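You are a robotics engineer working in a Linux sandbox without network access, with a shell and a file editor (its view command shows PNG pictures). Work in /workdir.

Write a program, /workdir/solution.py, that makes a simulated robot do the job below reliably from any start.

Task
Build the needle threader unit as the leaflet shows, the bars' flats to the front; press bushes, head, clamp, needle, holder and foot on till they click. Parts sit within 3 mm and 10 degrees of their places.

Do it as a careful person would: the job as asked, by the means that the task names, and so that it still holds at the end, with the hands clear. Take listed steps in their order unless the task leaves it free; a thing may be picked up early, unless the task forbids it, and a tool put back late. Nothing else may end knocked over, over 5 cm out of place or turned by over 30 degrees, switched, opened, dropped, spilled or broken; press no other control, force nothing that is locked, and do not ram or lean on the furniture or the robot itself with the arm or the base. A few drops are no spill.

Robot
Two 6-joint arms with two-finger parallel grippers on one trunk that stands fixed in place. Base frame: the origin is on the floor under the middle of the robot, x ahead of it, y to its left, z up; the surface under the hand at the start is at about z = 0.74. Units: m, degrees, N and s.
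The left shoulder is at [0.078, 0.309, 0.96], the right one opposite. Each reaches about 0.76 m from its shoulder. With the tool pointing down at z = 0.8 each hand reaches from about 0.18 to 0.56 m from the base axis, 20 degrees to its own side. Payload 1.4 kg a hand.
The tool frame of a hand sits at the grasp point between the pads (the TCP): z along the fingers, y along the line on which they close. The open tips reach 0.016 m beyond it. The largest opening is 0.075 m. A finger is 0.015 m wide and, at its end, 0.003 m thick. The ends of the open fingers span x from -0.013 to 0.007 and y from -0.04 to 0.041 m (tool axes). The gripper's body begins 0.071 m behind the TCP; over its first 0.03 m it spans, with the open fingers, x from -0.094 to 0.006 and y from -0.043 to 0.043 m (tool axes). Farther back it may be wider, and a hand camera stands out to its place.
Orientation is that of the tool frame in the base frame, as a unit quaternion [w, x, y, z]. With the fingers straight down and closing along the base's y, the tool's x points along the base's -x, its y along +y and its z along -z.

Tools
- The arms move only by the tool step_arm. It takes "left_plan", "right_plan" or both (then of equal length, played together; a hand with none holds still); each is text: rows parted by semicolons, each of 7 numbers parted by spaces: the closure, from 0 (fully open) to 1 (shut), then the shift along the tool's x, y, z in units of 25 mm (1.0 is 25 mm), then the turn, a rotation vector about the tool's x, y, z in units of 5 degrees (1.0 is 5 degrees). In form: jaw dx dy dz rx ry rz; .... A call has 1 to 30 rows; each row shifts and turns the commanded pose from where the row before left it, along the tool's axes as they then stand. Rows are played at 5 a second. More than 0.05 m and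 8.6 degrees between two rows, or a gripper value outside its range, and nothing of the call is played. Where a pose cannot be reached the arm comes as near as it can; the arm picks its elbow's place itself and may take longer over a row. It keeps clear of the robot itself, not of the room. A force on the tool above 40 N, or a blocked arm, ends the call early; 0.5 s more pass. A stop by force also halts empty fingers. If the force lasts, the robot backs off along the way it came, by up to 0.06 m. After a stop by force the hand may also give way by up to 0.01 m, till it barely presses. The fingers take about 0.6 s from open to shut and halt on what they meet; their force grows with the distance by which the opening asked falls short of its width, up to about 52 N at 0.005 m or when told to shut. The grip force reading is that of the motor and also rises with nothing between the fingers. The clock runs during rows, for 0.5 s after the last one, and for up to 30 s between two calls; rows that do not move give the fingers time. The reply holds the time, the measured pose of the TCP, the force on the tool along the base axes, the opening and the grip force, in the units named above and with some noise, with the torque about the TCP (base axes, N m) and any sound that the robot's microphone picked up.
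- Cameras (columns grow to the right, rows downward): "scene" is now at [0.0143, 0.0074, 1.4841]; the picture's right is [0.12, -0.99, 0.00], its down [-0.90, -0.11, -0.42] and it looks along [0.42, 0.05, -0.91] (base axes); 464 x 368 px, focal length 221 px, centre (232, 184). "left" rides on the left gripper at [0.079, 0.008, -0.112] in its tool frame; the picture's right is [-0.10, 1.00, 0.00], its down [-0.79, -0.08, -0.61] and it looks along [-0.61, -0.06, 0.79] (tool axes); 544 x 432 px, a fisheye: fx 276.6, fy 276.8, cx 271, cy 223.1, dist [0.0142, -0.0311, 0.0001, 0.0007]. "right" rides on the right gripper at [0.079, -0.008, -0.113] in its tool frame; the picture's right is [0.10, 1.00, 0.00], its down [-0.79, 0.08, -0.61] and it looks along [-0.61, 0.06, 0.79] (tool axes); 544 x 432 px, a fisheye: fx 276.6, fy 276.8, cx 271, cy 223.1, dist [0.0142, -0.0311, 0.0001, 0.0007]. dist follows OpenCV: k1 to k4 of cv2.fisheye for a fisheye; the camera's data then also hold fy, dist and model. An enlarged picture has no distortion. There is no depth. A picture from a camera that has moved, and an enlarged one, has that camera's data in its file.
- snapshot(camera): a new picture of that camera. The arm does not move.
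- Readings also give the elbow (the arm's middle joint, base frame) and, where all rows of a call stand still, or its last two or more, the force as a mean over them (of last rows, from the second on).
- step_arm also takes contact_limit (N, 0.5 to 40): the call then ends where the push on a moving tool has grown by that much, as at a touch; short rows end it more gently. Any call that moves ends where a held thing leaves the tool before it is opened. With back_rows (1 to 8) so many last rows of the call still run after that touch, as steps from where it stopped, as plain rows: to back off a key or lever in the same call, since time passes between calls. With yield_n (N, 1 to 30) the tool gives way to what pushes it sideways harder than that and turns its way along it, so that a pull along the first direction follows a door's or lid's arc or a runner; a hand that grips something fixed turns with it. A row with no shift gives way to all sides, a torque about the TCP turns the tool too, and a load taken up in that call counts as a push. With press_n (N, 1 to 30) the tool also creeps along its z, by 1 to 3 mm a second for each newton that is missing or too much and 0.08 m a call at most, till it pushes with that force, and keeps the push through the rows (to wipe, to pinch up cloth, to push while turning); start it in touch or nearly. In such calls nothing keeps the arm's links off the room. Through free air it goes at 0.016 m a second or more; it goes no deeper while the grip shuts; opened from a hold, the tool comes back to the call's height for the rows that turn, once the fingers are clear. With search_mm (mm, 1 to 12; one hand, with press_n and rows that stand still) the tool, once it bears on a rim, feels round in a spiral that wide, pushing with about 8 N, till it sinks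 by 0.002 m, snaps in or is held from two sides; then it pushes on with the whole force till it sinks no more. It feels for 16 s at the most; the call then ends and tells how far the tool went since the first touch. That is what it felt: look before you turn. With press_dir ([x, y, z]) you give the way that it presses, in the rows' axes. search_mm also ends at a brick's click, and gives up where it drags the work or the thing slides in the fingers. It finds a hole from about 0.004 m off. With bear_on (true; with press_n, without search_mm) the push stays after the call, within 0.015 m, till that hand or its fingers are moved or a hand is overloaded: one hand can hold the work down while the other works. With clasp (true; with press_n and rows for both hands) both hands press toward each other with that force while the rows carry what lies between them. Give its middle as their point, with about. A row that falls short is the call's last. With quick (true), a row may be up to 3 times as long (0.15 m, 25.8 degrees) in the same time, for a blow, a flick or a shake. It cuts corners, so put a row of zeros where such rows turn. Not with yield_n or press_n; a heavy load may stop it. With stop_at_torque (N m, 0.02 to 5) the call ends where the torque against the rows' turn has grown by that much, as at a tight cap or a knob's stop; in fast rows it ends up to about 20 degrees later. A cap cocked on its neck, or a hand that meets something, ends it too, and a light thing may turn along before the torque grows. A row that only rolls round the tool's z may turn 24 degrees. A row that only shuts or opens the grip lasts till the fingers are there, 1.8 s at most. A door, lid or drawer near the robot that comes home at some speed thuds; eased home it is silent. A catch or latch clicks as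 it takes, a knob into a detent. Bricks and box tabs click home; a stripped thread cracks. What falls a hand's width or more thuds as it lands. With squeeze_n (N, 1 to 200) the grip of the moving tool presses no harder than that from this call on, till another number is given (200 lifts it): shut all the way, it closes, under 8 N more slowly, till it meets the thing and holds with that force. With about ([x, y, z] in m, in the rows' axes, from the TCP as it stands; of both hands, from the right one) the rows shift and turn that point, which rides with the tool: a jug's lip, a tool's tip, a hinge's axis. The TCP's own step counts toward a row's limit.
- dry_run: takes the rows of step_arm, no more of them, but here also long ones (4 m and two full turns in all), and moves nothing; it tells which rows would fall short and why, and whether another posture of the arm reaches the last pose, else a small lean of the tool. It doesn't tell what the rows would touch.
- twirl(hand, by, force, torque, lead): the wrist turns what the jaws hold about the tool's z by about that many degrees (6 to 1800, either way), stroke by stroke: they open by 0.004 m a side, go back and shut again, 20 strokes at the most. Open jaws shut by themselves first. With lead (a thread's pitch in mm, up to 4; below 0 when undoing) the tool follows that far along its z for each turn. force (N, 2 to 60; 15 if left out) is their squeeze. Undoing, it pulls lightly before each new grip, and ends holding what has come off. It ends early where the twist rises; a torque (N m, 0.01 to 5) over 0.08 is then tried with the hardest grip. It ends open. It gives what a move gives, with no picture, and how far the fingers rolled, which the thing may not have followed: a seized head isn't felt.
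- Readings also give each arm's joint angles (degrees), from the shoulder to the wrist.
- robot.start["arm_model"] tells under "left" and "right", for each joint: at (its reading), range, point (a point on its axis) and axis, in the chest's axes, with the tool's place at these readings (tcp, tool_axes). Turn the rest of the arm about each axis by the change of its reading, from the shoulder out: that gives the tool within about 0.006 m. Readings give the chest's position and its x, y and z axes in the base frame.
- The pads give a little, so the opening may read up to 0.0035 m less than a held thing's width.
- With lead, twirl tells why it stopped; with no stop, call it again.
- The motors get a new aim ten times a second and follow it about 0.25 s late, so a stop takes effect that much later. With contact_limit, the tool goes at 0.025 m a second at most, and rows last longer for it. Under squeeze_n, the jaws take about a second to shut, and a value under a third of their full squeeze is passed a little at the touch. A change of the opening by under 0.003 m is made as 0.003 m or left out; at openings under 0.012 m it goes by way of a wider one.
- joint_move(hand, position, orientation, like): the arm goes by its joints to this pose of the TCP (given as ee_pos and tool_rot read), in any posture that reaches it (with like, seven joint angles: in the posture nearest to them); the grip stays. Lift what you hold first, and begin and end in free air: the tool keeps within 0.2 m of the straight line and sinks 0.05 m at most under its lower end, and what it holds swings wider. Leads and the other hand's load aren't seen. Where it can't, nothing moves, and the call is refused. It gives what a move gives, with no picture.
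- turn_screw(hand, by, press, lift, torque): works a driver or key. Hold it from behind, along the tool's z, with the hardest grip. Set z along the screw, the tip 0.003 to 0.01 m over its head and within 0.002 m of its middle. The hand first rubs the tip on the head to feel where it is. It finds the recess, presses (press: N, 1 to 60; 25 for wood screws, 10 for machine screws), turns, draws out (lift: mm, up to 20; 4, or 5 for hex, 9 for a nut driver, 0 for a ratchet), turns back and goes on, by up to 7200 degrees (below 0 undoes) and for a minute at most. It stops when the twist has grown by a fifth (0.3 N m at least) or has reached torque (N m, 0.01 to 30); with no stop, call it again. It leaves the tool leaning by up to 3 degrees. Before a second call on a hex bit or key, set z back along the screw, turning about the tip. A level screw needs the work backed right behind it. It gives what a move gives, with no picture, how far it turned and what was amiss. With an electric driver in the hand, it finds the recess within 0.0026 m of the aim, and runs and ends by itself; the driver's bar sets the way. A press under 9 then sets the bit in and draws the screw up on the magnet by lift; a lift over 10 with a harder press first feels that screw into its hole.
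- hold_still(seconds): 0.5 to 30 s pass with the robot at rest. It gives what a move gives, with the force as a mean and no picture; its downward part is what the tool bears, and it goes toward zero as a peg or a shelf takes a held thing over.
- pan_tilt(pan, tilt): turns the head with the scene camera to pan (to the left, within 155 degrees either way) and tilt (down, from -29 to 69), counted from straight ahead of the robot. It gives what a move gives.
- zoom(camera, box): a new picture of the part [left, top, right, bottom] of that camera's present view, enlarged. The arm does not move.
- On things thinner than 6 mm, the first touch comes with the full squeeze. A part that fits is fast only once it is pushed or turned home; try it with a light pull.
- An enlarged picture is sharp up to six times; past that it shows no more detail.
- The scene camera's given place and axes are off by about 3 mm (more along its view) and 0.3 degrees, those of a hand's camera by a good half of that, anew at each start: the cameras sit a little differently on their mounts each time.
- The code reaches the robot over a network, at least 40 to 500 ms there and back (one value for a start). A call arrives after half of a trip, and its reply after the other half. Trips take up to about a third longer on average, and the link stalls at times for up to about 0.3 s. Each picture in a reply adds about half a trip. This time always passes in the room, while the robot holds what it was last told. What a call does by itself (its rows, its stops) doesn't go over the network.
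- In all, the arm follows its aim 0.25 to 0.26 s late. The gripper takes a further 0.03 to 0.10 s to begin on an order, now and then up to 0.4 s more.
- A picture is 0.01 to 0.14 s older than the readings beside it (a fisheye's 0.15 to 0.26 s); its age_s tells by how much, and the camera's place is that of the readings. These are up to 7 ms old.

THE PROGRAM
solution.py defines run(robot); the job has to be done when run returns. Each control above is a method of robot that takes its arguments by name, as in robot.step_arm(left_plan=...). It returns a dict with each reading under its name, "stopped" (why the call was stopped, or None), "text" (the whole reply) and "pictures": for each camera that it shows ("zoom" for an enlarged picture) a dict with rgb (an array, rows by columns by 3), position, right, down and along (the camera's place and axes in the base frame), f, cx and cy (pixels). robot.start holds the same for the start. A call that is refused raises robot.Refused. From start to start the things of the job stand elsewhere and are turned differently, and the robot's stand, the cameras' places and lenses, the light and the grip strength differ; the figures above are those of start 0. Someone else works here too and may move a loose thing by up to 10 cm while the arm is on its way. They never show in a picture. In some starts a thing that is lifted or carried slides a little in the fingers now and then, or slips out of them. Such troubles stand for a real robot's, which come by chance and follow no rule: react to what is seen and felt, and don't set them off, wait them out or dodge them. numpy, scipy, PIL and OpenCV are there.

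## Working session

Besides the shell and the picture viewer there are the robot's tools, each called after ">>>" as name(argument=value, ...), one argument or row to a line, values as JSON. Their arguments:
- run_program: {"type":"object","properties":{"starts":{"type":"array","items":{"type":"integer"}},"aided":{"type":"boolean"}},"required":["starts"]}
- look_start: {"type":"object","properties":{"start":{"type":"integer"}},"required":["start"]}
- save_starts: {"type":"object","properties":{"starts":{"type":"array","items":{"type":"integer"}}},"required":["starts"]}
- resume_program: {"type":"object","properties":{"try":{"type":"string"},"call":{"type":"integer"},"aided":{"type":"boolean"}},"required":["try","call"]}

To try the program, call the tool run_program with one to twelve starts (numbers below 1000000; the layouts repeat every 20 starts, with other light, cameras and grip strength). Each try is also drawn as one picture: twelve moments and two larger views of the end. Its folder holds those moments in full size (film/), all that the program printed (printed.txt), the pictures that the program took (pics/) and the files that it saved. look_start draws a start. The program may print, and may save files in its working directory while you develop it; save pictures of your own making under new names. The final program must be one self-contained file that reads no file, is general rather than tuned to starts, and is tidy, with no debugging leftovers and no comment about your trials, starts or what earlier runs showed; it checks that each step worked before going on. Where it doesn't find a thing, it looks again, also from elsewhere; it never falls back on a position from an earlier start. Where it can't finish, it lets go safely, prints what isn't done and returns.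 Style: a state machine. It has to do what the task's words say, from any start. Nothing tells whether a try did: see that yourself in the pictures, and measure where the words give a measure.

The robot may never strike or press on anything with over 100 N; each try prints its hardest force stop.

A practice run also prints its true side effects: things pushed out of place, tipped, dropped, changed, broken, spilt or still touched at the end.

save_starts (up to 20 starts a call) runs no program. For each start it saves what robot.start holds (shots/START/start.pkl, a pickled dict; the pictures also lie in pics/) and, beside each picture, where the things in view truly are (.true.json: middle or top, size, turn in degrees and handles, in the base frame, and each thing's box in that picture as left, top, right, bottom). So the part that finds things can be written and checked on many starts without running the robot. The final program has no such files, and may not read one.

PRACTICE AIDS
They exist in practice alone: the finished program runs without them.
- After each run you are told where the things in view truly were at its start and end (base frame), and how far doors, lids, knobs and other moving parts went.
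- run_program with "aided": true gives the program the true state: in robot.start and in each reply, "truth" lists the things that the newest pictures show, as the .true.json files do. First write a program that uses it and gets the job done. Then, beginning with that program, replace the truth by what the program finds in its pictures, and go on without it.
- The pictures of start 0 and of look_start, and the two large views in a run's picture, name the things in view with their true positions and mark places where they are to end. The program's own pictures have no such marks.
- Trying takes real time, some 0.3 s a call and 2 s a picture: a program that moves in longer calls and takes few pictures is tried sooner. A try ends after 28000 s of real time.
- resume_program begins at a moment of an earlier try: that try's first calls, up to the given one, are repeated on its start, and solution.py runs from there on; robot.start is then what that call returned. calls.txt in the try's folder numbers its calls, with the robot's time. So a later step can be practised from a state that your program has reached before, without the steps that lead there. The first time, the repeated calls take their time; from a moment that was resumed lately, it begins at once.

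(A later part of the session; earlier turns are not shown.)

```bash
cd /workdir; cat src/s4_vision.py dev/ld.py; cat solution.py
```

```text
# ---------------------------------------------------------------- pictures and edge fitting

def camera_pose(picture):
    axes = np.column_stack([picture['right'], picture['down'], picture['along']])
    return pose(np.array(picture['position']) * 1000, Rotation.from_matrix(axes).as_matrix())


class View:
    """One picture, tied to the body of the camera that took it."""

    BINS = 12

    def __init__(self, picture, camera, offset=None):
        self.camera, self.offset = camera, np.eye(4) if offset is None else offset
        self.rgb = np.asarray(picture['rgb'])
        self.image = self.rgb.astype(np.float32)
        self.size = np.array(self.rgb.shape[1::-1])
        self.focal = np.array([picture['f'], picture.get('fy', picture['f'])])
        self.centre = np.array([picture['cx'], picture['cy']])
        self.dist = picture.get('dist')
        self.spacing = 3.0 if self.focal[0] < 400 else 6.0
        self.maps = {}

    def world(self):
        return self.camera.world() @ self.offset

    def project(self, points):
        local = carry(inverse(self.world()), points)
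        if self.dist is None:
            return self.centre + self.focal * local[..., :2] / np.maximum(local[..., 2:], 1e-3)
        off_axis = np.linalg.norm(local[..., :2], axis=-1, keepdims=True) + 1e-9
        angle = np.minimum(np.arctan2(off_axis, local[..., 2:]), 1.35)
        bent = angle * np.polyval(np.r_[self.dist[::-1], 1], angle ** 2)
        return self.centre + self.focal * local[..., :2] * bent / off_axis

    def rays(self, pixels):
        plane = (np.asarray(pixels, float) - self.centre) / self.focal
        if self.dist is not None:
            plane = cv2.fisheye.undistortPoints(plane.reshape(-1, 1, 2), np.eye(3), np.array(self.dist)).reshape(plane.shape)
        return unit(np.concatenate([plane, np.ones_like(plane[..., :1])], axis=-1)) @ self.world()[:3, :3].T

    def on_level(self, pixels, height):
        eye, rays = self.world()[:3, 3], self.rays(pixels)
        return eye + rays * (height - eye[2]) / np.minimum(rays[..., 2:], -1e-3)

    def contains(self, pixels, margin=4):
        inside = np.all((pixels > margin) & (pixels < self.size - margin), axis=-1)
        if self.dist is not None:
            inside &= np.linalg.norm((pixels - self.centre) / self.focal, axis=-1) < 1.0
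        return inside

    def outline(self, body):
        """Evenly spaced points on those edges of the body that face the camera."""
        shape, T = body.shape, body.world()
        eye = carry(inverse(T), self.world()[:3, 3])
        start, span = shape.edges[:, :3], shape.edges[:, 3:6]
        sight = eye - start
        first, second = (np.einsum('ij,ij->i', sight, shape.edges[:, k:k + 3]) > 0 for k in (6, 9))
        which = np.flatnonzero((first != second) | (first & shape.crease) | (shape.edges[:, 13] != 0))
        ends = self.project(carry(T, np.stack([start[which], start[which] + span[which]])))
        lengths = np.linalg.norm(ends[1] - ends[0], axis=1) * self.contains(ends, -30).all(0)
        total = np.cumsum(lengths)
        marks = np.arange(self.spacing / 2, lengths.sum(), self.spacing)
        index = np.searchsorted(total, marks)
        fraction, which = 1 - (total[index] - marks) / lengths[index], which[index]
        points = start[which] + span[which] * fraction[:, None]
        points += unit(np.cross(span[which], sight[which])) * shape.edges[which, 13:]
        rim = first[which] != second[which]
        return dict(points=carry(T, points), along=unit(span[which]) @ T[:3, :3].T, sunk=shape.edges[which, 12],
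                    weight=body.weight * np.where(rim, 1.0, 0.6), piece=which, fraction=fraction)

    def samples(self, bodies, obstacles):
        """The visible edge points of the bodies; 'owner' tells whose each is."""
        parts = [self.outline(body) for body in bodies]
        found = {key: np.concatenate([p[key] for p in parts]) for key in parts[0]}
        found['owner'] = np.repeat(np.arange(len(bodies)), [len(p['sunk']) for p in parts])
        keep = self.contains(self.project(found['points']))
        origins = found['points'] + found['sunk'][:, None] * UP
        for other in obstacles:
            back = inverse(other.world())
            keep[keep] = ~other.shape.hides(carry(back, origins[keep]), carry(back, self.world()[:3, 3]))
        return {key: value[keep] for key, value in found.items()}

    def linearise(self, points, along, riders, free):
        """Pixels of the points, their edge normals, and how the pixels follow steps of the free bodies."""
        pixels = self.project(points)
        rate = np.stack([self.project(points + 0.01 * e) - pixels for e in np.eye(3)], axis=2) / 0.01
        tangent = unit(np.einsum('nij,nj->ni', rate, along))
        columns = []
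        for body, rides in zip(free, riders):
            T = body.world()
            sign = rides.astype(float) - self.camera.rides_on(body)
            spin = np.cross((points - T[:3, 3])[:, None], rate)
            columns.append(np.concatenate([rate @ T[:3, :3], spin @ T[:3, :3]], axis=2) * sign[:, None, None])
        return pixels, np.c_[-tangent[:, 1], tangent[:, 0]], np.concatenate(columns or [rate[..., :0]], axis=2)

    def edges_across(self, pixels, normals, reach):
        """Offsets and strengths (0 to 1) of the picture's edges along the normals through the pixels."""
        offsets = np.arange(-reach - 2, reach + 3, dtype=np.float32)
        tangents = np.c_[normals[:, 1], -normals[:, 0]]
        lines = []
        for side in np.array([-0.4, 0, 0.4]) * self.spacing:
            grid = ((pixels + side * tangents - 0.5)[:, None] + normals[:, None] * offsets[:, None]).astype(np.float32)
            lines.append(cv2.remap(self.image, grid, None, cv2.INTER_CUBIC, borderMode=cv2.BORDER_REPLICATE))
        mean = sum(lines) / 3
        across = np.linalg.norm(mean[:, 2:] - mean[:, :-2], axis=2) / 2
        lengthwise = np.linalg.norm(lines[2] - lines[0], axis=2)[:, 2:-2] / (0.8 * self.spacing)
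        before, middle, after = across[:, :-2], across[:, 1:-1], across[:, 2:]
        peak = (middle > before) & (middle >= after)
        shift = 0.5 * (before - after) / np.minimum(before - 2 * middle + after, -1e-6)
        clear = np.maximum(middle - 1.5 * lengthwise, 0) ** 2 * 121 / (mean[:, 2:-2].mean(2).clip(0) + 12)
        return offsets[2:-2] + np.clip(shift, -0.5, 0.5), peak * clear / (clear + 60)

    def closeness(self, width):
        """For each direction, a map of how near an edge of that direction is, less what chance gives."""
        if 'edges' not in self.maps:
            dx, dy = (cv2.Scharr(22 * np.sqrt(self.image + 12), cv2.CV_32F, *order) / 32 for order in ((1, 0), (0, 1)))
            strongest = np.argmax(dx * dx + dy * dy, axis=2)[..., None]
            dx, dy = (np.take_along_axis(d, strongest, 2)[..., 0] for d in (dx, dy))
            found = cv2.Canny((dx * 16).astype(np.int16), (dy * 16).astype(np.int16), 60, 100, L2gradient=True) > 0
            angle = np.arctan2(dy, dx) / np.pi * self.BINS
            self.maps['edges'] = [cv2.distanceTransform((~(found & (np.abs((angle - k + self.BINS / 2) % self.BINS - self.BINS / 2) < 1)))
                                                        .astype(np.uint8), cv2.DIST_L2, 3) for k in range(self.BINS)]
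        if width not in self.maps:
            near = [np.maximum(1 - d / (2 * width), 0) for d in self.maps['edges']]
            window = (int(10 * width) | 1,) * 2
            self.maps[width] = np.stack([n - 0.7 * cv2.blur(n, window) for n in near])
        return self.maps[width]


class Fit:
    """Moves the free bodies, within their covariances, till the model's edges lie on the pictures' edges."""

    def __init__(self, views, bodies, obstacles, free):
        self.views, self.bodies, self.obstacles, self.free = views, bodies, obstacles, free
        self.priors = [body.local for body in free]
        self.resample()

    def resample(self):
        self.sets = []
        for view in self.views:
            found = view.samples(self.bodies, self.obstacles)
            frames = np.array([inverse(body.world()) for body in self.bodies])[found['owner']]
            found['points'] = np.einsum('nij,nj->ni', frames[:, :3, :3], found['points']) + frames[:, :3, 3]
            found['along'] = np.einsum('nij,nj->ni', frames[:, :3, :3], found['along'])
            found['weight'] /= np.sqrt(1 + np.bincount(found['owner'])[found['owner']] / 60)
            if len(found['owner']):
                self.sets.append((view, found))

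    def linearise(self, view, found):
        frames = np.array([body.world() for body in self.bodies])[found['owner']]
        points = np.einsum('nij,nj->ni', frames[:, :3, :3], found['points']) + frames[:, :3, 3]
        along = np.einsum('nij,nj->ni', frames[:, :3, :3], found['along'])
        riders = [np.array([body.rides_on(f) for body in self.bodies])[found['owner']] for f in self.free]
        return view.linearise(points, along, riders, self.free)

    def prior(self):
        """The free bodies' offsets from their priors, and the inverse of their joint covariance."""
        information = np.zeros((6 * len(self.free),) * 2)
        for k, body in enumerate(self.free):
            information[6 * k:6 * k + 6, 6 * k:6 * k + 6] = np.linalg.inv(body.cov)
        return np.concatenate([step_between(p, body.local) for p, body in zip(self.priors, self.free)]), information

    def move(self, step):
        for k, body in enumerate(self.free):
            body.local = stepped(body.local, step[6 * k:6 * k + 6])

    def search(self, widths, count=1500):
        """A coarse-to-fine random search of the whole prior, for poses that are many pixels off."""
        random = np.random.default_rng(0)
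        offset, information = self.prior()
        terms, stiffness = [], 0
        for view, found in self.sets:
            pixels, normals, rates = self.linearise(view, found)
            pick = random.permutation(len(pixels))[:400]
            bins = np.round(np.arctan2(normals[pick, 1], normals[pick, 0]) / np.pi * View.BINS).astype(int) % View.BINS
            terms.append((view, pixels[pick].astype(np.float32), rates[pick].astype(np.float32), bins, found['weight'][pick]))
            across = np.einsum('ni,nij->nj', normals, rates)
            stiffness = stiffness + across.T @ across / len(across) / len(self.sets)
        if not terms:
            return
        steps = random.multivariate_normal(-offset, np.linalg.inv(information), 2 * count)
        for width in np.repeat(widths, 2):
            score = -0.25 * np.einsum('ni,ij,nj->n', steps + offset, information, steps + offset)
            for view, pixels, rates, bins, weight in terms:
                u, v = (np.clip(pixels[:, k] + steps.astype(np.float32) @ rates[:, k].T, 0, view.size[k] - 1).astype(int) for k in (0, 1))
                score += view.closeness(width)[bins, v, u] @ weight * 100 / (weight.sum() + 30)
            best = steps[np.argsort(-score)[:count // 25]]
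            jitter = np.linalg.inv(4 * information + 8 * stiffness / width ** 2)
            steps = np.r_[best, np.repeat(best, 24, axis=0) + random.multivariate_normal(0 * offset, jitter, 24 * len(best))]
        self.move(steps[0])
        self.resample()

    def refine(self, widths):
        """Gauss-Newton with soft matches that narrow from width to width."""
        for width in widths:
            offset, information = self.prior()
            terms = []
            for view, found in self.sets:
                pixels, normals, rates = self.linearise(view, found)
                terms.append((np.einsum('ni,nij->nj', normals, rates), found['weight'],
                              *view.edges_across(pixels, normals, int(3 * width + 1))))
            step, total = 0 * offset, information
            for _ in range(4):
                total, pull = information.copy(), -information @ offset
                for rates, weight, places, strengths in terms:
                    match = strengths * np.exp(-0.5 * ((places - (rates @ step)[:, None]) / width) ** 2)
                    match *= (weight / (match.sum(1) + 0.15) / max(width, 1.0) ** 2)[:, None]
                    total += (rates.T * match.sum(1)) @ rates
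                    pull += rates.T @ (match * places).sum(1)
                step = np.linalg.solve(total, pull)
            self.move(step)
        self.cov = np.linalg.inv(total)

    def support(self, bodies):
        """The share of those bodies' visible edges that the pictures show, beyond chance, and their number."""
        hits, chance, count = 0.0, 0.0, 0
        for view, found in self.sets:
            mine = np.array([body in bodies for body in self.bodies])[found['owner']]
            if mine.any():
                pixels, normals, _ = self.linearise(view, found)
                places, strengths = view.edges_across(pixels[mine], normals[mine], 12)
                hits += np.minimum((strengths * (np.abs(places) < 1.25)).sum(1), 1).sum()
                chance += strengths.sum() / 10
                count += mine.sum()
        return (hits - chance) / max(count - chance, 1), count
import glob,pickle,json,time,sys
from PIL import Image, ImageDraw
SRC=''.join(open(f).read() for f in sorted(glob.glob('/workdir/src/s[0-9]*.py')))
open('/tmp/sol_cat.py','w').write(SRC)
exec(compile(SRC,'/tmp/sol_cat.py','exec'))
np.set_printoptions(precision=2,suppress=True,linewidth=200)
def overlay(view,bodies,obst=None,scale=1,dot=0,col=None,gain=1):
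    im=cv2.resize(np.clip(view.rgb*float(gain),0,255).astype(np.uint8),None,fx=scale,fy=scale,interpolation=cv2.INTER_CUBIC)
    s=view.samples(bodies,bodies if obst is None else obst)
    if len(s['owner']):
        u=view.project(s['points'])
        pl,st=view.edges_across(*view.linearise(s['points'],s['along'],[],[])[:2],4)
        hit=(st*(np.abs(pl)<1.25)).sum(1)>0.3
        for p,h in zip(u*scale-0.5,hit):
            c=col or ((0,255,0) if h else (255,0,0))
            if dot: cv2.circle(im,(int(p[0]*16),int(p[1]*16)),int(dot*16),c,-1,cv2.LINE_AA,4)
            else: im[int(round(p[1])),int(round(p[0]))]=c
    return im
def tile(ims,cols,path,labels=None):
    H=max(i.shape[0] for i in ims);W=max(i.shape[1] for i in ims)
    M=np.zeros((H*((len(ims)+cols-1)//cols),W*cols,3),np.uint8)
    for k,i in enumerate(ims):
        y,x=(k//cols)*H,(k%cols)*W; M[y:y+i.shape[0],x:x+i.shape[1]]=i
        cv2.putText(M,str(labels[k] if labels else k),(x+3,y+14),0,0.5,(255,0,255),1,cv2.LINE_AA)
    Image.fromarray(M).save(path)
def kit_bodies(place,shapes=None):
    S=shapes or make_shapes(); kit=Body('kit',pose(place))
    return kit,[Body(n,pose(HOMES.get(n,(0,0,0))),kit,s) for n,s in S.items() if n in HOMES or n in('mat','frame','stands')]
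def group_views(g,sel=None):
    C=camera_pose(g['pics'][0][1]); tool=Body('h',C@pose((0,0,130))); cam=Body('c',pose((0,0,-130)),tool); tool.cov=spread(6,3.5)
    return tool,cam,[View(c,cam,inverse(C)@camera_pose(c)) for n,c in g['pics']]
def tri(obs):
    A=0;b=0
    for v,u in obs:
        d=v.rays(np.array([u],float))[0]; M=np.eye(3)-np.outer(d,d); A=A+M; b=b+M@v.world()[:3,3]
    X=np.linalg.solve(A,b); return X,max(np.linalg.norm(v.project(X)-u) for v,u in obs)
def tool_pose(st,side):
    q=st[side+'_tool_rot']; return pose(np.array(st[side+'_ee_pos'])*1000,Rotation.from_quat([*q[1:],q[0]]).as_matrix())
import sys,os; sys.path.insert(0,'/workdir/dev')
from lib0 import *; import kin1
import ld
def run(robot):
    no=int(os.getcwd().split('start')[-1]); out=open('log.txt','w')
    K=np.array({4:(500,105,753),12:(450,5,753)}[no%20],float)
    kit,B=ld.kit_bodies(K); log=[]
    F=dict(clamp=(-60,-138,18),holder=(-60,-200,18),foot=(-64,-265,12),needle=(-120,-135,20),ring=(0,-135,10),spring=(0,-200,22),collar=(0,-265,10),
      nb=(70,-135,15),pb=(70,-200,15),nt=(70,-135,120),pt=(70,-200,154),head=(-57,131,13),lever=(0,150,12),stop=(0,225,10),rs=(70,200,18),sb=(70,135,15),st=(70,135,108),
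      bb=(-120,135,5),bb2=(-120,190,5),top=(0,-15,100),pin=(-15,30,115),low=(-5,-10,30),low2=(-15,20,30),bc=(-50,-65,5),bc2=(-50,65,5))
    for k,b in enumerate({4:[(550,357,761),(403,9,761)],12:[(546,232,761),(292,9,761)]}[no%20]): F[f'bush{k}']=np.array(b)-K
    def shoot(A,names,tag,wide=()):
        A.play([f'{A.jaw} 0 0 0 0 0 0']*10); robot.hold_still(seconds=2)
        r=robot.hold_still(seconds=0.5); st={k:v for k,v in r.items() if k not in('text','pictures','truth')}
        c=robot.snapshot(camera=A.side)['pictures'][A.side]; grp=dict(tag=tag,side=A.side,state=st,pics=[('snap',c)],K=K); log.append(grp)
        C=ld.camera_pose(c); tool=ld.Body('h',C@ld.pose((0,0,130))); cam=ld.Body('c',ld.pose((0,0,-130)),tool); tool.cov=ld.spread(5,3)
        v=ld.View(c,cam); f=ld.Fit([v],B,B,[tool]); f.search([12,6,3]); f.refine([3,2,1.5,1,1])
        print(tag,A.last['stopped'],f.support(B),ld.step_between(f.priors[0],tool.local)*[1,1,1,57,57,57],file=out,flush=True)
        if f.support(B)[0]<0.2: tool.local=f.priors[0]
        for n,w in [(n,100) for n in names]+[(n,200) for n in wide]:
            u=v.project(np.array(F[n])+K)
            if not v.contains(u): continue
            x=int(np.clip(u[0]-w/2,0,544-w)); y=int(np.clip(u[1]-w/2,0,432-w))
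            grp['pics'].append((n,robot.zoom(camera=A.side,box=[x,y,x+w,y+w])['pictures']['zoom']))
        pickle.dump(log,open('log.pkl','wb'))
    def visit(A,p,yaw,pitch,names,wide=()):
        sg=1 if A.side=='left' else -1; p=(np.array(p)+K)/1000; R=ori(yaw,pitch); cam=p+R@[0.079,0,-0.112]
        if not kin1.ok(sg,p,R) or (cam[0]<0.19 and cam[2]<0.9): print('skip',p,yaw,pitch,file=out); return
        up=p.copy(); up[2]=0.975; Ru=R
        if not kin1.ok(sg,up,R): up[2]=0.94
        q=A.p.copy(); q[2]=0.975; A.go(q,wait=0); A.go(up,Ru,wait=1); A.go(p,R,step=0.015)
        shoot(A,names,f'{A.side} {p} {yaw} {pitch}',wide)
    R=Arm(robot,'right'); L=Arm(robot,'left')
    L.go([0.3,0.45,1.0],ori(0,0))
    visit(R,(10,-167,70),0,0,['clamp','holder','foot','needle','ring','spring'])
    visit(R,(-50,-135,65),0,0,['clamp','needle','holder'])
    visit(R,(-50,-235,60),0,25,['foot','holder','collar','spring'])
    visit(R,(-165,-150,45),0,48,['needle','clamp','holder'])
    visit(R,(-100,-235,45),0,48,['foot','holder','collar','spring','pb'])
    visit(R,(20,-167,175),0,40,['nt','pt','nb','pb'])
    visit(R,(-70,-290,60),70,40,['foot','holder','clamp','needle','collar','spring'])
    visit(R,(-120,-190,55),70,45,['needle','clamp','holder'])
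    visit(R,(30,-250,170),60,45,['nt','pt','pb','nb'])
    visit(R,(-30,-90,140),60,45,['top','pin','low','bc'],['top','low'])
    visit(R,(-60,-10,130),0,35,['top','pin','low','low2','bush1'],['top','low'])
    q=R.p.copy(); q[2]=0.98; R.go(q); R.go([0.3,-0.45,0.9],ori(0,0))
    for A in (R,L):
        A.go([0.3,0.47*(1 if A is L else -1),0.84],ori(0,0))
        for jaw in (0,0.33,0.66,0.85,1.0):
            A.jaw=jaw; r=A.play([f'{A.jaw} 0 0 0 0 0 0']*8); r=robot.hold_still(seconds=0.5)
            st={k:v for k,v in r.items() if k not in('text','pictures','truth')}
            c=robot.snapshot(camera=A.side)['pictures'][A.side]; grp=dict(tag='fingers',side=A.side,state=st,pics=[('snap',c)],K=K); log.append(grp)
            for box in ([[172,160,372,360]] if jaw<0.5 else [[172,160,372,360],[227,165,317,255]]): grp['pics'].append(('f',robot.zoom(camera=A.side,box=box)['pictures']['zoom']))
        A.jaw=0; A.play(['0 0 0 0 0 0 0']*4)
    visit(L,(10,150,60),0,0,['head','lever','bb','bb2','stop'])
    visit(L,(40,185,70),0,10,['lever','stop','rs','head'])
    visit(L,(-100,140,40),0,45,['head','lever','sb','stop','rs'])
    visit(L,(20,150,135),0,40,['st','sb','rs','bush0'])
    visit(L,(-50,200,55),-80,45,['head','lever','bb'])
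    visit(L,(30,260,60),-70,40,['stop','rs','lever','bush0'])
    visit(L,(-10,80,150),-70,40,['top','pin','low','bc2'],['top','low'])
    visit(L,(-10,0,150),0,20,['top','pin','low','low2'],['top','low'])
    visit(L,(-90,0,70),0,40,['low','low2','bc','bc2','bush1'],['top','low'])
    q=L.p.copy(); q[2]=0.98; L.go(q)
    pickle.dump(log,open('log.pkl','wb'))
```

View /workdir/start0/pics/000_scene.png

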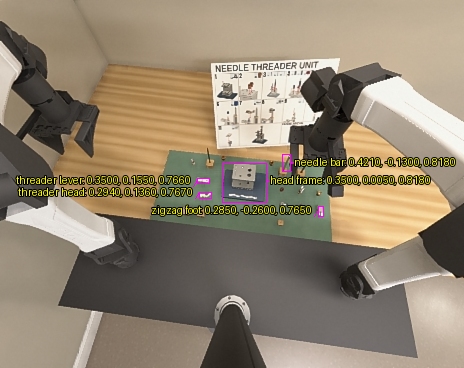

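```bash
cd /workdir; cat dev/lib0.py; ls runs pics | head -120; python3 -c "
import json
t=json.load(open('shots/0/pics/000_scene.true.json')) if 0 else None
import glob
print(glob.glob('shots/0/*'),glob.glob('shots/0/pics/*'))
"
```

```text
import numpy as np, time, pickle
from PIL import Image
from scipy.spatial.transform import Rotation as Rot
def q2R(q): return Rot.from_quat([q[1],q[2],q[3],q[0]]).as_matrix()
def R2q(R):
    q=Rot.from_matrix(R).as_quat(); return [float(q[3]),float(q[0]),float(q[1]),float(q[2])]
DOWN=np.diag([-1.,1,-1])
def ori(yaw=0,pitch=0,roll=0):
    # pitch>0: fingers lean forward
    return Rot.from_euler('z',yaw,degrees=True).as_matrix()@Rot.from_euler('y',-pitch,degrees=True).as_matrix()@Rot.from_euler('x',roll,degrees=True).as_matrix()@DOWN
class Arm:
    def __init__(s,robot,side):
        s.r=robot;s.side=side;s.last=robot.start
        s.p=np.array(robot.start[side+'_ee_pos']);s.R=q2R(robot.start[side+'_tool_rot']);s.jaw=0
    def meas(s): return np.array(s.last[s.side+'_ee_pos']),q2R(s.last[s.side+'_tool_rot'])
    def rows(s,p,R,step=0.03,astep=7):
        n=int(max(1,np.ceil(np.linalg.norm(p-s.p)/step),np.ceil(np.degrees(Rot.from_matrix(s.R.T@R).magnitude())/astep)))
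        rv=Rot.from_matrix(s.R.T@R).as_rotvec()/n; dp=(p-s.p)/n
        out=[]
        for i in range(n):
            d=s.R.T@dp
            out.append(' '.join(f'{v:.5f}' for v in [s.jaw,*(d/0.025),*(np.degrees(rv)/5)]))
            s.p=s.p+dp; s.R=s.R@Rot.from_rotvec(rv).as_matrix()
        return out
    def play(s,rows,**kw):
        for i in range(0,len(rows),30):
            s.last=s.r.step_arm(**{s.side+'_plan':';'.join(rows[i:i+30])},**kw)
        return s.last
    def go(s,p,R=None,step=0.03,wait=2,**kw):
        rows=s.rows(np.array(p,float),s.R if R is None else R,step)+[f'{s.jaw} 0 0 0 0 0 0']*wait
        return s.play(rows,**kw)
    def show(s,tag=''):
        r=s.last;k=s.side
        print(tag,r['time'],r['stopped'],'cmd',np.round(s.p,4),'got',r[k+'_ee_pos'],r[k+'_tool_rot'],'F',r[k+'_force'],'gap',r[k+'_finger_gap'],r[k+'_grip_force'],r[k+'_joint angles'])
def fish(c,P):
    d=np.asarray(P,float)-c['position'];x,y,z=d@c['right'],d@c['down'],d@c['along']
    if 'dist' not in c: return np.array([c['cx']+c['f']*x/z,c['cy']+c['f']*y/z])
    r=np.hypot(x,y);th=np.arctan2(r,z);k=c['dist'];td=th*(1+k[0]*th**2+k[1]*th**4+k[2]*th**6+k[3]*th**8)
    return np.array([c['cx']+c['f']*td*x/r,c['cy']+c['fy']*td*y/r])
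pics:

runs:
002_start1
003_start0
004_start0
005_start0
006_start0
007_start0
008_start0
009_start0
009_start14
009_start19
009_start4
010_start0
010_start20
010_start40
011_start0
012_start0
012_start20
012_start40
013_start12
013_start4
['shots/0/start.pkl', 'shots/0/pics'] ['shots/0/pics/000_scene.png', 'shots/0/pics/000_left.json', 'shots/0/pics/000_left.png', 'shots/0/pics/000_scene.json', 'shots/0/pics/000_scene.true.json', 'shots/0/pics/000_right.true.json', 'shots/0/pics/000_right.png', 'shots/0/pics/000_left.true.json', 'shots/0/pics/000_right.json']
```

```bash
cd /workdir; ls runs/003_start0 runs/003_start0/pics runs/004_start0/pics runs/013_start4 runs/013_start4/film; ls /tmp/*.png | head -50; cat shots/0/pics/000_scene.true.json | head -c 2500
```

```text
runs/003_start0:
calls.txt
film
film.png
pics
printed.txt
solution.py

runs/003_start0/pics:
000_left.json
000_left.png
000_right.json
000_right.png
000_scene.json
000_scene.png
003_scene.json
003_scene.png
004_zoom.json
004_zoom.png
005_zoom.json
005_zoom.png
006_zoom.json
006_zoom.png
007_zoom.json
007_zoom.png
008_zoom.json
008_zoom.png
009_zoom.json
009_zoom.png
010_zoom.json
010_zoom.png
011_zoom.json
011_zoom.png
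012_zoom.json
012_zoom.png
013_zoom.json
013_zoom.png

runs/004_start0/pics:
000_left.json
000_left.png
000_right.json
000_right.png
000_scene.json
000_scene.png
031_right.json
031_right.png
032_zoom.json
032_zoom.png

runs/013_start4:
calls.txt
film
film.png
log.pkl
log.txt
pics
printed.txt
solution.py

runs/013_start4/film:
00_0s.png
01_26s.png
02_44s.png
03_69s.png
04_92s.png
05_116s.png
06_137s.png
07_171s.png
08_213s.png
09_265s.png
10_311s.png
11_381s.png
/tmp/a.png
/tmp/b.png
/tmp/leaf.png
/tmp/m.png
/tmp/m1.png
/tmp/m2.png
/tmp/p.png
/tmp/parts.png
/tmp/z00.png
/tmp/z01.png
/tmp/z02.png
/tmp/z03.png
/tmp/z04.png
/tmp/z05.png
/tmp/z06.png
/tmp/z07.png
/tmp/z08.png
/tmp/z09.png
/tmp/z10.png
/tmp/z11.png
/tmp/z12.png
{"time_s": 0.0, "things": [{"name": "threader shaft", "centre": [0.42, 0.14, 0.812], "size": [0.005, 0.004, 0.118], "yaw": -90.0, "tilt": 0, "foot_top_z": [0.753, 0.87]}, {"name": "needle bar", "centre": [0.421, -0.13, 0.818], "size": [0.007, 0.006, 0.13], "yaw": -90.0, "tilt": 0, "foot_top_z": [0.753, 0.883], "box": [282, 154, 290, 171]}, {"name": "presser bar", "centre": [0.421, -0.195, 0.835], "size": [0.007, 0.006, 0.164], "yaw": -90.0, "tilt": 0, "foot_top_z": [0.753, 0.917]}, {"name": "oil ring", "centre": [0.35, -0.13, 0.764], "size": [0.014, 0.014, 0.007], "yaw": -90.0, "tilt": 0, "foot_top_z": [0.761, 0.768]}, {"name": "presser spring", "centre": [0.35, -0.195, 0.778], "size": [0.013, 0.013, 0.034], "yaw": -90.0, "tilt": 0, "foot_top_z": [0.761, 0.795]}, {"name": "presser collar", "centre": [0.35, -0.26, 0.765], "size": [0.014, 0.014, 0.008], "yaw": -90.0, "tilt": 0, "foot_top_z": [0.761, 0.769]}, {"name": "return spring", "centre": [0.42, 0.205, 0.772], "size": [0.01, 0.01, 0.022], "yaw": -90.0, "tilt": 0, "foot_top_z": [0.761, 0.783]}, {"name":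 "threader lever", "centre": [0.35, 0.155, 0.766], "size": [0.042, 0.013, 0.01], "yaw": -90.0, "tilt": 0, "foot_top_z": [0.761, 0.771], "box": [197, 178, 209, 183]}, {"name": "stop collar", "centre": [0.35, 0.23, 0.765], "size": [0.011, 0.011, 0.008], "yaw": -90.0, "tilt": 0, "foot_top_z": [0.761, 0.769]}, {"name": "bronze bush", "centre": [0.452, -0.088, 0.761], "size": [0.016, 0.016, 0.017], "yaw": 123.0, "tilt": 0, "foot_top_z": [0.753, 0.77]}, {"name": "bronze bush", "centre": [0.453, 0.095, 0.761], "size": [0.016, 0.016, 0.017], "yaw": -6.0, "tilt": 0, "foot_top_z": [0.753, 0.77]}, {"name": "threader head", "centre": [0.294, 0.136, 0.767], "size": [0.037, 0.018, 0.012], "yaw": -90.0, "tilt": 0, "foot_top_z": [0.761, 0.773], "box": [199, 192, 211, 198]}, {"name": "needle clamp", "centre": [0.29, -0.136, 0.77], "size": [0.026, 0.01, 0.018], "yaw": -90.0, "tilt": 0, "foot_top_z": [0.761, 0.779]}, {"name": "foot holder", "centre": [0.288, -0.195, 0.771], "size": [0.012, 0.022, 0.02], "yaw": -90.0, "tilt": 0, "foot_top_z": [0.761, 0.78]}, {"name": "zigzag foot", "centre": [0.285, -0.26, 0.765], "size": [0.016, 0.033, 0.009], "yaw": -90.0, "tilt": 0, "foot_top_z": [0.761, 0.77], "box": [318, 206, 323, 216]}, {"name": "head frame", "centre": [0.35, 0.005, 0.818], "size": [0.15, 0.11, 0.13], "yaw": -90.0, "tilt": 0, "foot_top_z": [0.753, 0.883], "box": [222, 163, 266, 202]}]}
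```

View /tmp/leaf.png

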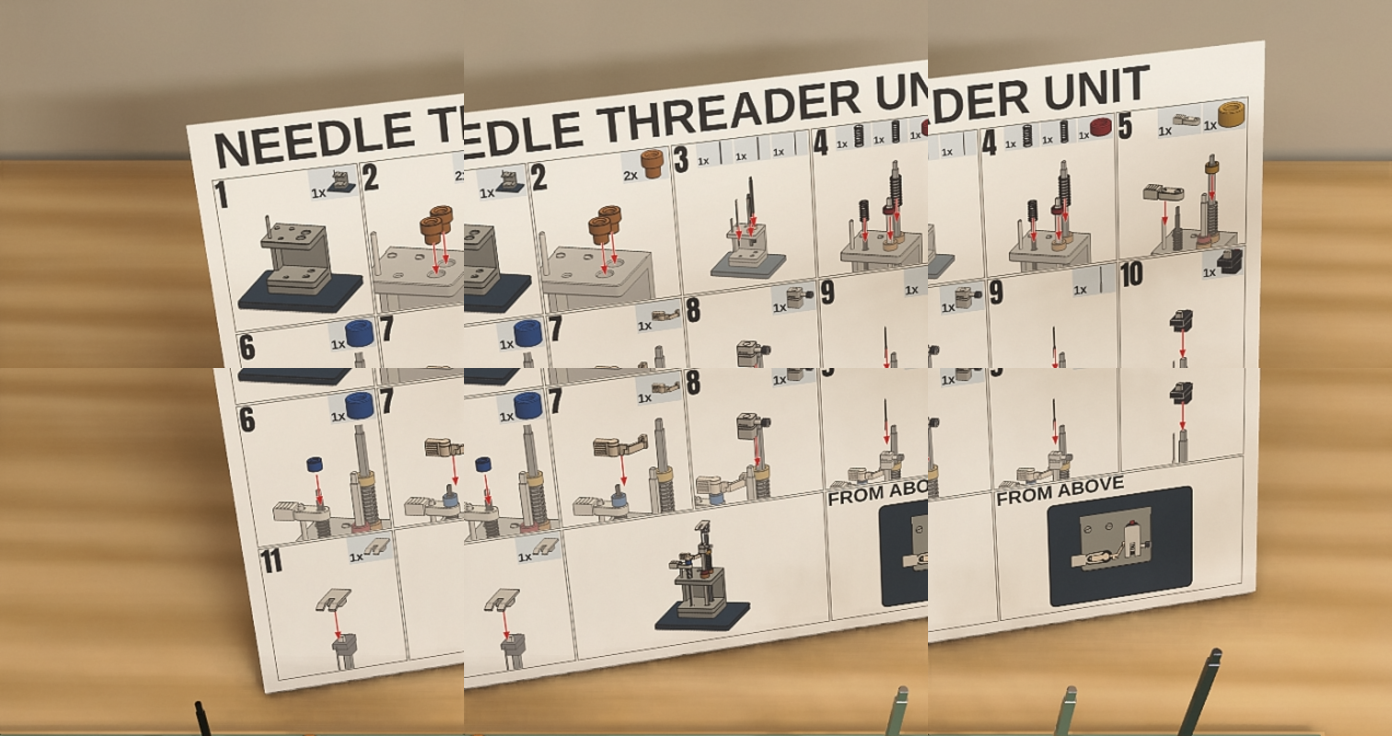

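View /workdir/runs/013_start4/film.png

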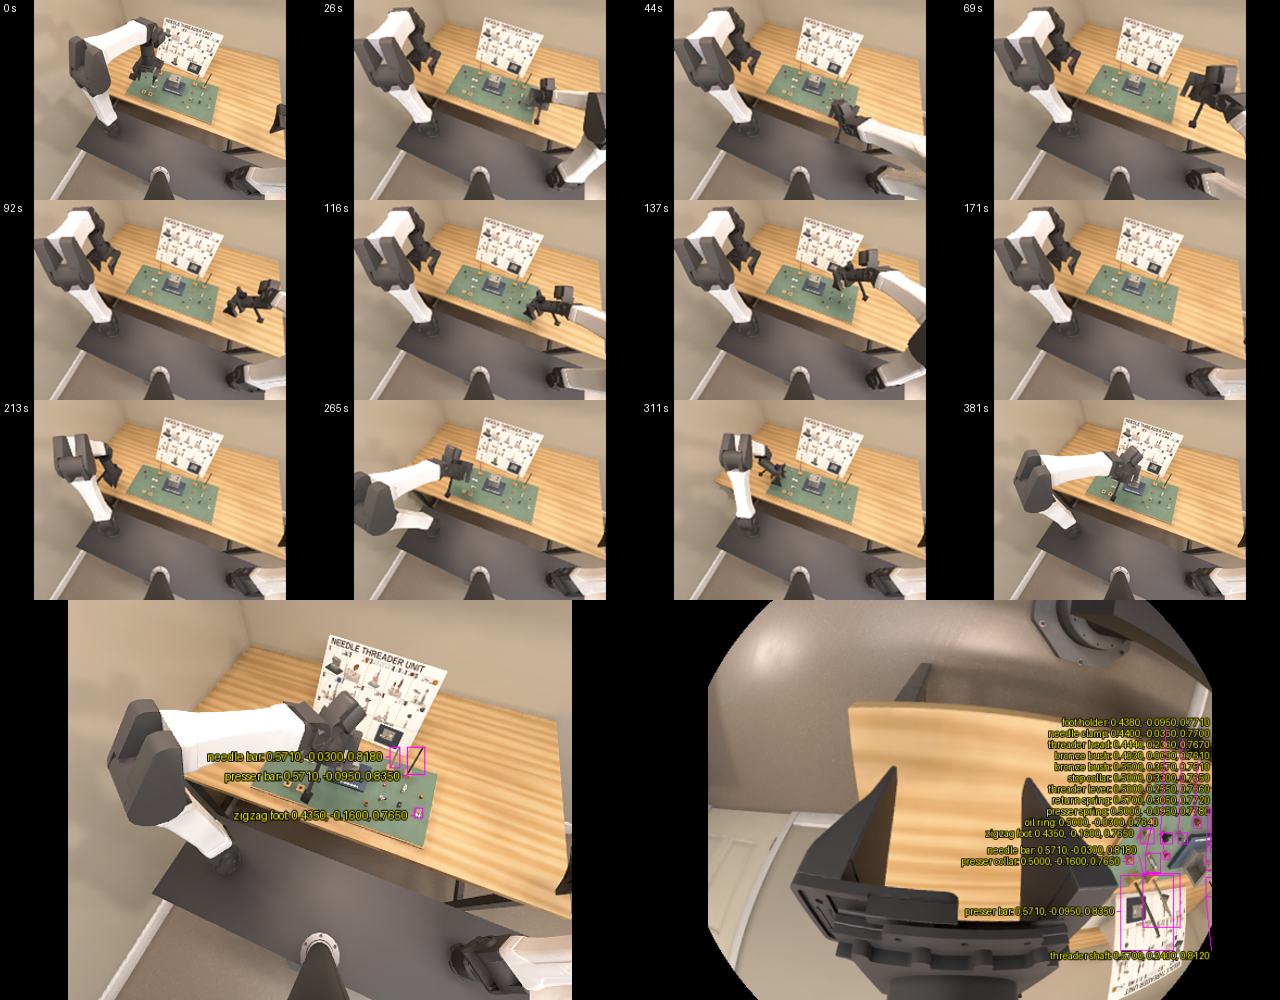

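```bash
cd /workdir; for r in 010_start0 011_start0 012_start0; do echo == $r; ls runs/$r; cat runs/$r/solution.py | head -60; done; head -c 1500 runs/011_start0/printed.txt
```

```text
== 010_start0
calls.txt
film
film.png
log.txt
pics
printed.txt
solution.py
import sys,os; sys.path.insert(0,'/workdir/dev')
from lib0 import *; import kin1
np.set_printoptions(precision=2,suppress=True,linewidth=200)
def run(robot):
    no=int(os.getcwd().split('start')[-1]); out=open('log.txt','w')
    A=Arm(robot,'right'); sg=-1
    A.go([0.42,-0.15,1.03],ori(0,40),wait=4)
    Z=['0 0 0 0 0 0 0']
    def to(q): return A.rows(*kin1.fk(sg,q),0.049,8.5)
    def now(): return kin1.readq(sg,A.last)
    def J():
        q=now();p=kin1.fk(sg,q)[0]; return np.array([(kin1.fk(sg,q+1e-5*e)[0]-p)/1e-5 for e in np.eye(6)])
    A.play(to(now())+Z); A.play(to(now())+Z)
    thr=np.radians([.6,1.5,1.3,1.6,1.1,1.0])
    if no in (0,20):
        hold=0 if no==0 else 1
        for j in range(5):
            e=np.eye(6)[j]; res=[]
            for sgn in (1,-1):
              res=[]
              for a in (0.8,0.9,1.0,1.0,1.1,1.1,1.2,1.2,1.3,1.3,1.5,1.5,1.8,1.8):
                q=now(); A.play(to(q)); p0=A.meas()[0]; Jj=J()[j]
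                A.play(to(q+sgn*a*thr*e)+Z*hold+to(q)); d=A.meas()[0]-p0
                res.append(np.degrees(d@Jj/(Jj@Jj)))
              print('J',j+1,sgn,np.array(res),file=out,flush=True)
    else:
        q0=now(); rng=np.random.default_rng(1)
        d=np.array([1,1,-1,-1,1,1.])
        for back,n,w in ((2.6,1,1),(2.6,1,4),(3.5,1,1),(3.5,3,1),(2.2,1,1)):
            print('back',back,n,w,file=out)
            for k in range(7):
                qt=q0+(rng.uniform(-.3,.3,6)*thr if k>2 else 0)
                rows=to(qt-d*thr*(back-0.7))+Z*2
                for i in range(n): rows+=to(qt+d*thr*(0.7-back*(1-(i+1)/n)))
                rows+=Z*w+to(qt)
                A.play(rows); print(np.degrees(now()-qt),(A.meas()[0]-kin1.fk(sg,qt)[0])*1000,A.last['time'],file=out,flush=True)
== 011_start0
calls.txt
film
film.png
log.txt
pics
printed.txt
solution.py
import sys,os; sys.path.insert(0,'/workdir/dev')
from lib0 import *; import kin1
np.set_printoptions(precision=2,suppress=True,linewidth=200)
def run(robot):
    no=int(os.getcwd().split('start')[-1]); out=open('log.txt','w')
    A=Arm(robot,'right'); sg=-1
    A.go([0.42,-0.15,1.03],ori(0,40),wait=4)
    Z=['0 0 0 0 0 0 0']
    A.play(A.rows(*A.meas())+Z*3); A.play(A.rows(*A.meas())+Z*3)
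    p0=A.p.copy(); R0=A.R.copy()
    def rec(t): print(t,'cmd',(A.p-p0)*1000,'got',(A.meas()[0]-p0)*1000,'F',A.last.get('right_mean force'),file=out,flush=True)
    for i in range(4): A.play(Z*8); rec('zero')
    for i in range(5): A.play(A.rows(A.p+[0,1e-5,0],R0)+Z*8); rec('tiny')
    for i in range(3): A.play(Z*8); rec('zero')
    for i in range(5): A.play(A.rows(A.p+[0,1e-3,0],R0)+A.rows(A.p-[0,1e-3,0],R0)+Z*8); rec('1mm and back')
    for i in range(8): A.play(A.rows(A.p+[0,0.5e-3*(1 if i<4 else -1),0],R0)+Z*8); rec('half')
    for i in range(5): A.play(A.rows(p0+[0,0,0.03],R0)+Z*3+A.rows(p0,R0)+Z*8); rec('30 up and back')
    for i in range(5): A.play(A.rows(p0+[0,0,0.03],R0)+Z*3+A.rows(p0,R0,0.004)+Z*8); rec('30 up and slowly back')
    for i in range(5): A.play(A.rows(p0+[0,0,0.03],R0)+Z*3); A.play(A.rows(p0,R0,0.004)+Z*8,contact_limit=30); rec('same, contact limit')
    for i in range(5):
        A.play(A.rows(p0+[0,0,0.03],R0)+Z*3); robot.joint_move(hand='right',position=list(p0),orientation=R2q(R0)); A.p=p0.copy(); A.play(Z*8); rec('joint move')
== 012_start0
calls.txt
film
film.png
log.pkl
log.txt
pics
printed.txt
solution.py
import sys,os; sys.path.insert(0,'/workdir/dev')
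from lib0 import *; import kin1
np.set_printoptions(precision=2,suppress=True,linewidth=200)
def run(robot):
    no=int(os.getcwd().split('start')[-1]); out=open('log.txt','w')
    A=Arm(robot,'right'); sg=-1
    A.go([0.42,-0.3,1.03],ori(0,40),wait=4)
    Z=['0 0 0 0 0 0 0']
    A.play(A.rows(*A.meas())+Z*3); A.play(A.rows(*A.meas())+Z*3)
    p0=A.p.copy(); R0=A.R.copy(); log=[]
    def rec(t): log.append((t,(A.p-p0)*1000,(A.meas()[0]-p0)*1000,A.last.get('right_mean force'),np.degrees(kin1.readq(sg,A.last)),np.degrees(kin1.ik(sg,A.p,A.R))))
    ax={0:1,20:0,40:2}[no]; e=np.eye(3)[ax]; amp=(8,8,16)[ax]
    st=amp/32
    for k in list(range(1,33))+list(range(31,-33,-1))+list(range(-31,1)):
        A.play(A.rows(p0+e*k*st*1e-3,R0)+Z*3); rec('ramp')
    pickle.dump(log,open('log.pkl','wb'))
```

```bash
cd /workdir; cat runs/011_start0/log.txt; cat runs/010_start20/log.txt; cat runs/010_start40/log.txt | head -24
```

```text
zero cmd [0. 0. 0.] got [ 0.  -0.1 -0.1] F [0.5, 0.28, 0.31]
zero cmd [0. 0. 0.] got [ 0.  -0.1 -0.1] F [0.3, 0.22, 0.39]
zero cmd [0. 0. 0.] got [ 0.  -0.1 -0.2] F [0.33, 0.14, 0.28]
zero cmd [0. 0. 0.] got [ 0.  -0.1 -0.2] F [0.21, -0.01, 0.18]
tiny cmd [0.   0.01 0.  ] got [ 0.  -0.1 -0.2] F [0.21, 0.2, 0.34]
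tiny cmd [0.   0.02 0.  ] got [ 0.  -0.1 -0.2] F [0.19, 0.02, 0.15]
tiny cmd [0.   0.03 0.  ] got [-0.1 -0.1 -0.3] F [0.23, 0.36, 0.38]
tiny cmd [0.   0.04 0.  ] got [-0.1 -0.1 -0.3] F [0.29, 0.22, 0.21]
tiny cmd [0.   0.05 0.  ] got [-0.1 -0.1 -0.3] F [0.0, 0.18, 0.24]
zero cmd [0.   0.05 0.  ] got [-0.1 -0.1 -0.3] F [0.03, 0.29, 0.16]
zero cmd [0.   0.05 0.  ] got [-0.1 -0.1 -0.3] F [-0.06, 0.11, 0.2]
zero cmd [0.   0.05 0.  ] got [-0.1 -0.1 -0.3] F [0.07, 0.13, 0.07]
1mm and back cmd [0.   0.05 0.  ] got [-0.1 -0.1 -0.3] F [-0.12, 0.27, -0.02]
1mm and back cmd [0.   0.05 0.  ] got [-0.1 -0.1 -0.3] F [-0.24, -0.11, 0.11]
1mm and back cmd [0.   0.05 0.  ] got [-0.1 -0.1 -0.3] F [-0.08, 0.13, -0.04]
1mm and back cmd [0.   0.05 0.  ] got [-0.1 -0.1 -0.3] F [-0.09, 0.23, -0.22]
1mm and back cmd [0.   0.05 0.  ] got [-0.1 -0.1 -0.3] F [0.05, 0.23, 0.21]
half cmd [0.   0.55 0.  ] got [ 0.  -0.1 -0.3] F [0.04, 0.08, -0.03]
half cmd [0.   1.05 0.  ] got [-0.1  0.3 -0.3] F [-0.42, -0.4, -0.36]
half cmd [0.   1.55 0.  ] got [-0.2  0.8 -0.3] F [-0.84, -0.53, -0.5]
half cmd [0.   2.05 0.  ] got [-0.2  1.  -0.2] F [-0.87, -0.41, -0.57]
half cmd [0.   1.55 0.  ] got [-0.1  1.  -0.1] F [-0.55, -0.58, -0.51]
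half cmd [0.   1.05 0.  ] got [ 0.1  0.6 -0.1] F [-1.01, -0.57, -0.28]
half cmd [0.   0.55 0.  ] got [0.2 0.7 0. ] F [-0.82, -0.48, -0.41]
half cmd [0.   0.05 0.  ] got [0.3 0.  0.2] F [0.07, -0.07, 0.13]
30 up and back cmd [0. 0. 0.] got [-1.7 -1.1  4.1] F [0.91, 0.76, 1.39]
30 up and back cmd [0. 0. 0.] got [-2.2 -1.1  2.9] F [0.84, 0.8, 1.44]
30 up and back cmd [0. 0. 0.] got [-2.2 -1.4  1.9] F [0.93, 0.51, 1.41]
30 up and back cmd [0. 0. 0.] got [-2.  -1.4  2.6] F [0.79, 0.56, 1.44]
30 up and back cmd [0. 0. 0.] got [-2.1 -1.2  2.4] F [1.14, 0.83, 1.47]
30 up and slowly back cmd [ 0.  0. -0.] got [-1.7 -0.4  3.7] F [1.09, 0.52, 1.72]
30 up and slowly back cmd [ 0.  0. -0.] got [-2.3 -1.   2.3] F [0.85, 0.55, 1.64]
30 up and slowly back cmd [ 0.  0. -0.] got [-2.  -1.3  2. ] F [1.24, 0.92, 1.65]
30 up and slowly back cmd [ 0.  0. -0.] got [-2.1 -0.9  1.3] F [1.17, 0.64, 1.54]
30 up and slowly back cmd [ 0.  0. -0.] got [-1.9 -0.7  1.5] F [1.0, 0.59, 1.61]
same, contact limit cmd [ 0.  0. -0.] got [-1.8 -0.6  1.5] F [1.13, 0.71, 1.51]
same, contact limit cmd [ 0.  0. -0.] got [-2.  -0.4  0.4] F [1.09, 0.7, 1.69]
same, contact limit cmd [ 0.  0. -0.] got [-1.9  0.   0.5] F [1.16, 0.27, 1.6]
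same, contact limit cmd [ 0.  0. -0.] got [-2.   0.1  0.8] F [1.01, 0.79, 1.64]
same, contact limit cmd [ 0.  0. -0.] got [-1.8  0.1  0.5] F [1.27, 0.55, 1.66]
joint move cmd [0. 0. 0.] got [-2.1 -0.8  2.2] F [1.09, 0.65, 1.38]
joint move cmd [0. 0. 0.] got [-2.6 -1.1  1.1] F [0.91, 0.77, 1.09]
joint move cmd [0. 0. 0.] got [-2.1 -0.7  2.2] F [1.11, 0.66, 1.37]
joint move cmd [0. 0. 0.] got [-2.3 -1.1  1.9] F [1.03, 0.87, 1.3]
joint move cmd [0. 0. 0.] got [-2.2 -0.6  1.7] F [1.16, 0.75, 1.53]
J 1 1 [-0.03  0.    0.03  0.01  0.01  0.05  0.01 -0.03 -0.02 -0.02  0.02  0.05  0.09  0.09]
J 1 -1 [ 0.03  0.01 -0.05 -0.01 -0.05  0.   -0.03 -0.03 -0.07 -0.1   0.07  0.01 -0.1  -0.2 ]
J 2 1 [0.02 0.02 0.01 0.02 0.33 0.35 0.39 0.24 0.51 0.37 1.11 0.78 1.48 0.92]
J 2 -1 [ 0.   -0.02 -0.01 -0.    0.03 -0.02  0.   -0.02 -0.02 -0.   -0.58 -0.62 -0.8  -0.8 ]
J 3 1 [0.03 0.01 0.38 0.49 0.57 0.28 0.37 0.22 0.72 0.32 0.99 0.68 0.84 0.9 ]
J 3 -1 [-0.01 -0.02 -0.08 -0.19 -0.02 -0.13 -0.25 -0.17 -0.25 -0.23 -0.7  -0.89 -1.18 -0.57]
J 4 1 [-0.01  0.01  0.15  0.27  0.27  0.4   0.19  0.36  0.49  0.94  0.82  0.93  1.4   1.29]
J 4 -1 [-0.01 -0.03 -0.03 -0.02 -0.02 -0.03 -0.06 -0.02 -0.5  -0.43 -0.44 -0.45 -0.68 -0.67]
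J 5 1 [0.05 0.01 0.04 0.05 0.03 0.01 0.04 0.04 0.04 0.03 0.14 0.08 0.29 0.41]
J 5 -1 [ 0.01 -0.06 -0.03  0.   -0.06 -0.03 -0.01 -0.03  0.01 -0.04 -0.39 -0.33 -0.27 -0.33]
back 2.6 1 1
[-0.1 -0.1  0.5  0.7 -0.6 -0.2] [-4.28 -1.41 -3.97] 7.3
[-0.1 -0.2  1.1  0.2 -0.6 -0.4] [-4.88 -2.01 -5.77] 9.4
[ 0.  -0.3  0.7  0.8 -0.6 -0.2] [-5.78 -0.91 -4.17] 11.5
[ 0.1  -0.11  0.78  0.47 -0.58 -0.05] [-5.02 -0.23 -4.96] 13.5
[-0.12 -0.02  0.46  0.75 -0.77 -0.52] [-4.27 -1.32 -4.44] 15.6
[-0.44 -0.46  0.75  0.14 -0.76 -0.64] [-3.07 -2.89 -2.62] 17.7
[-0.09 -0.69  1.3   0.51 -0.49 -0.29] [-7.05 -2.64 -5.31] 19.7
back 2.6 1 4
[-0.1 -0.2  0.9  0.2 -0.2  0. ] [-3.68 -1.71 -4.67] 22.4
[-0.2 -0.1  1.1  0.  -0.5 -0.2] [-3.58 -1.81 -6.37] 25.1
[-0.1  0.1  0.9  0.1 -0.5  0. ] [-2.88 -0.81 -6.57] 27.8
[-0.07 -0.5   1.07  0.51 -0.48 -0.28] [-5.81 -2.3  -4.16] 30.4
[-0.61 -0.15  1.   -0.17 -0.77 -0.55] [-2.2  -3.64 -5.65] 33.1
[-0.33  0.17  0.53  0.22 -0.49 -0.21] [-1.76 -2.19 -5.  ] 35.8
[ 0.17 -0.28  1.33 -0.11 -0.11  0.25] [-4.83 -0.26 -6.5 ] 38.4
back 3.5 1 1
[-0.3  0.   0.8  0.6 -0.8 -0.4] [-4.68 -2.71 -6.67] 40.5
[ 0.1  0.5  0.6  0.5 -0.6 -0.3] [-4.18  0.19 -8.07] 42.6
[-0.1 -0.1  0.8  0.8 -0.8 -0.4] [-5.78 -1.61 -5.77] 44.6
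[ 0.13 -0.19 -0.14  1.52 -0.5  -0.28] [-5.49 -0.43 -0.07] 46.7
[ 0.41  0.78 -0.08  1.15 -0.55 -0.08] [-4.62  2.61 -6.56] 48.8
[ 0.28 -0.46  1.19  0.79 -0.52 -0.27] [-8.22 -0.73 -6.03] 50.8
[ 0.3  -0.63  1.26  0.85 -0.57 -0.29] [-8.66 -0.87 -5.32] 52.9
```

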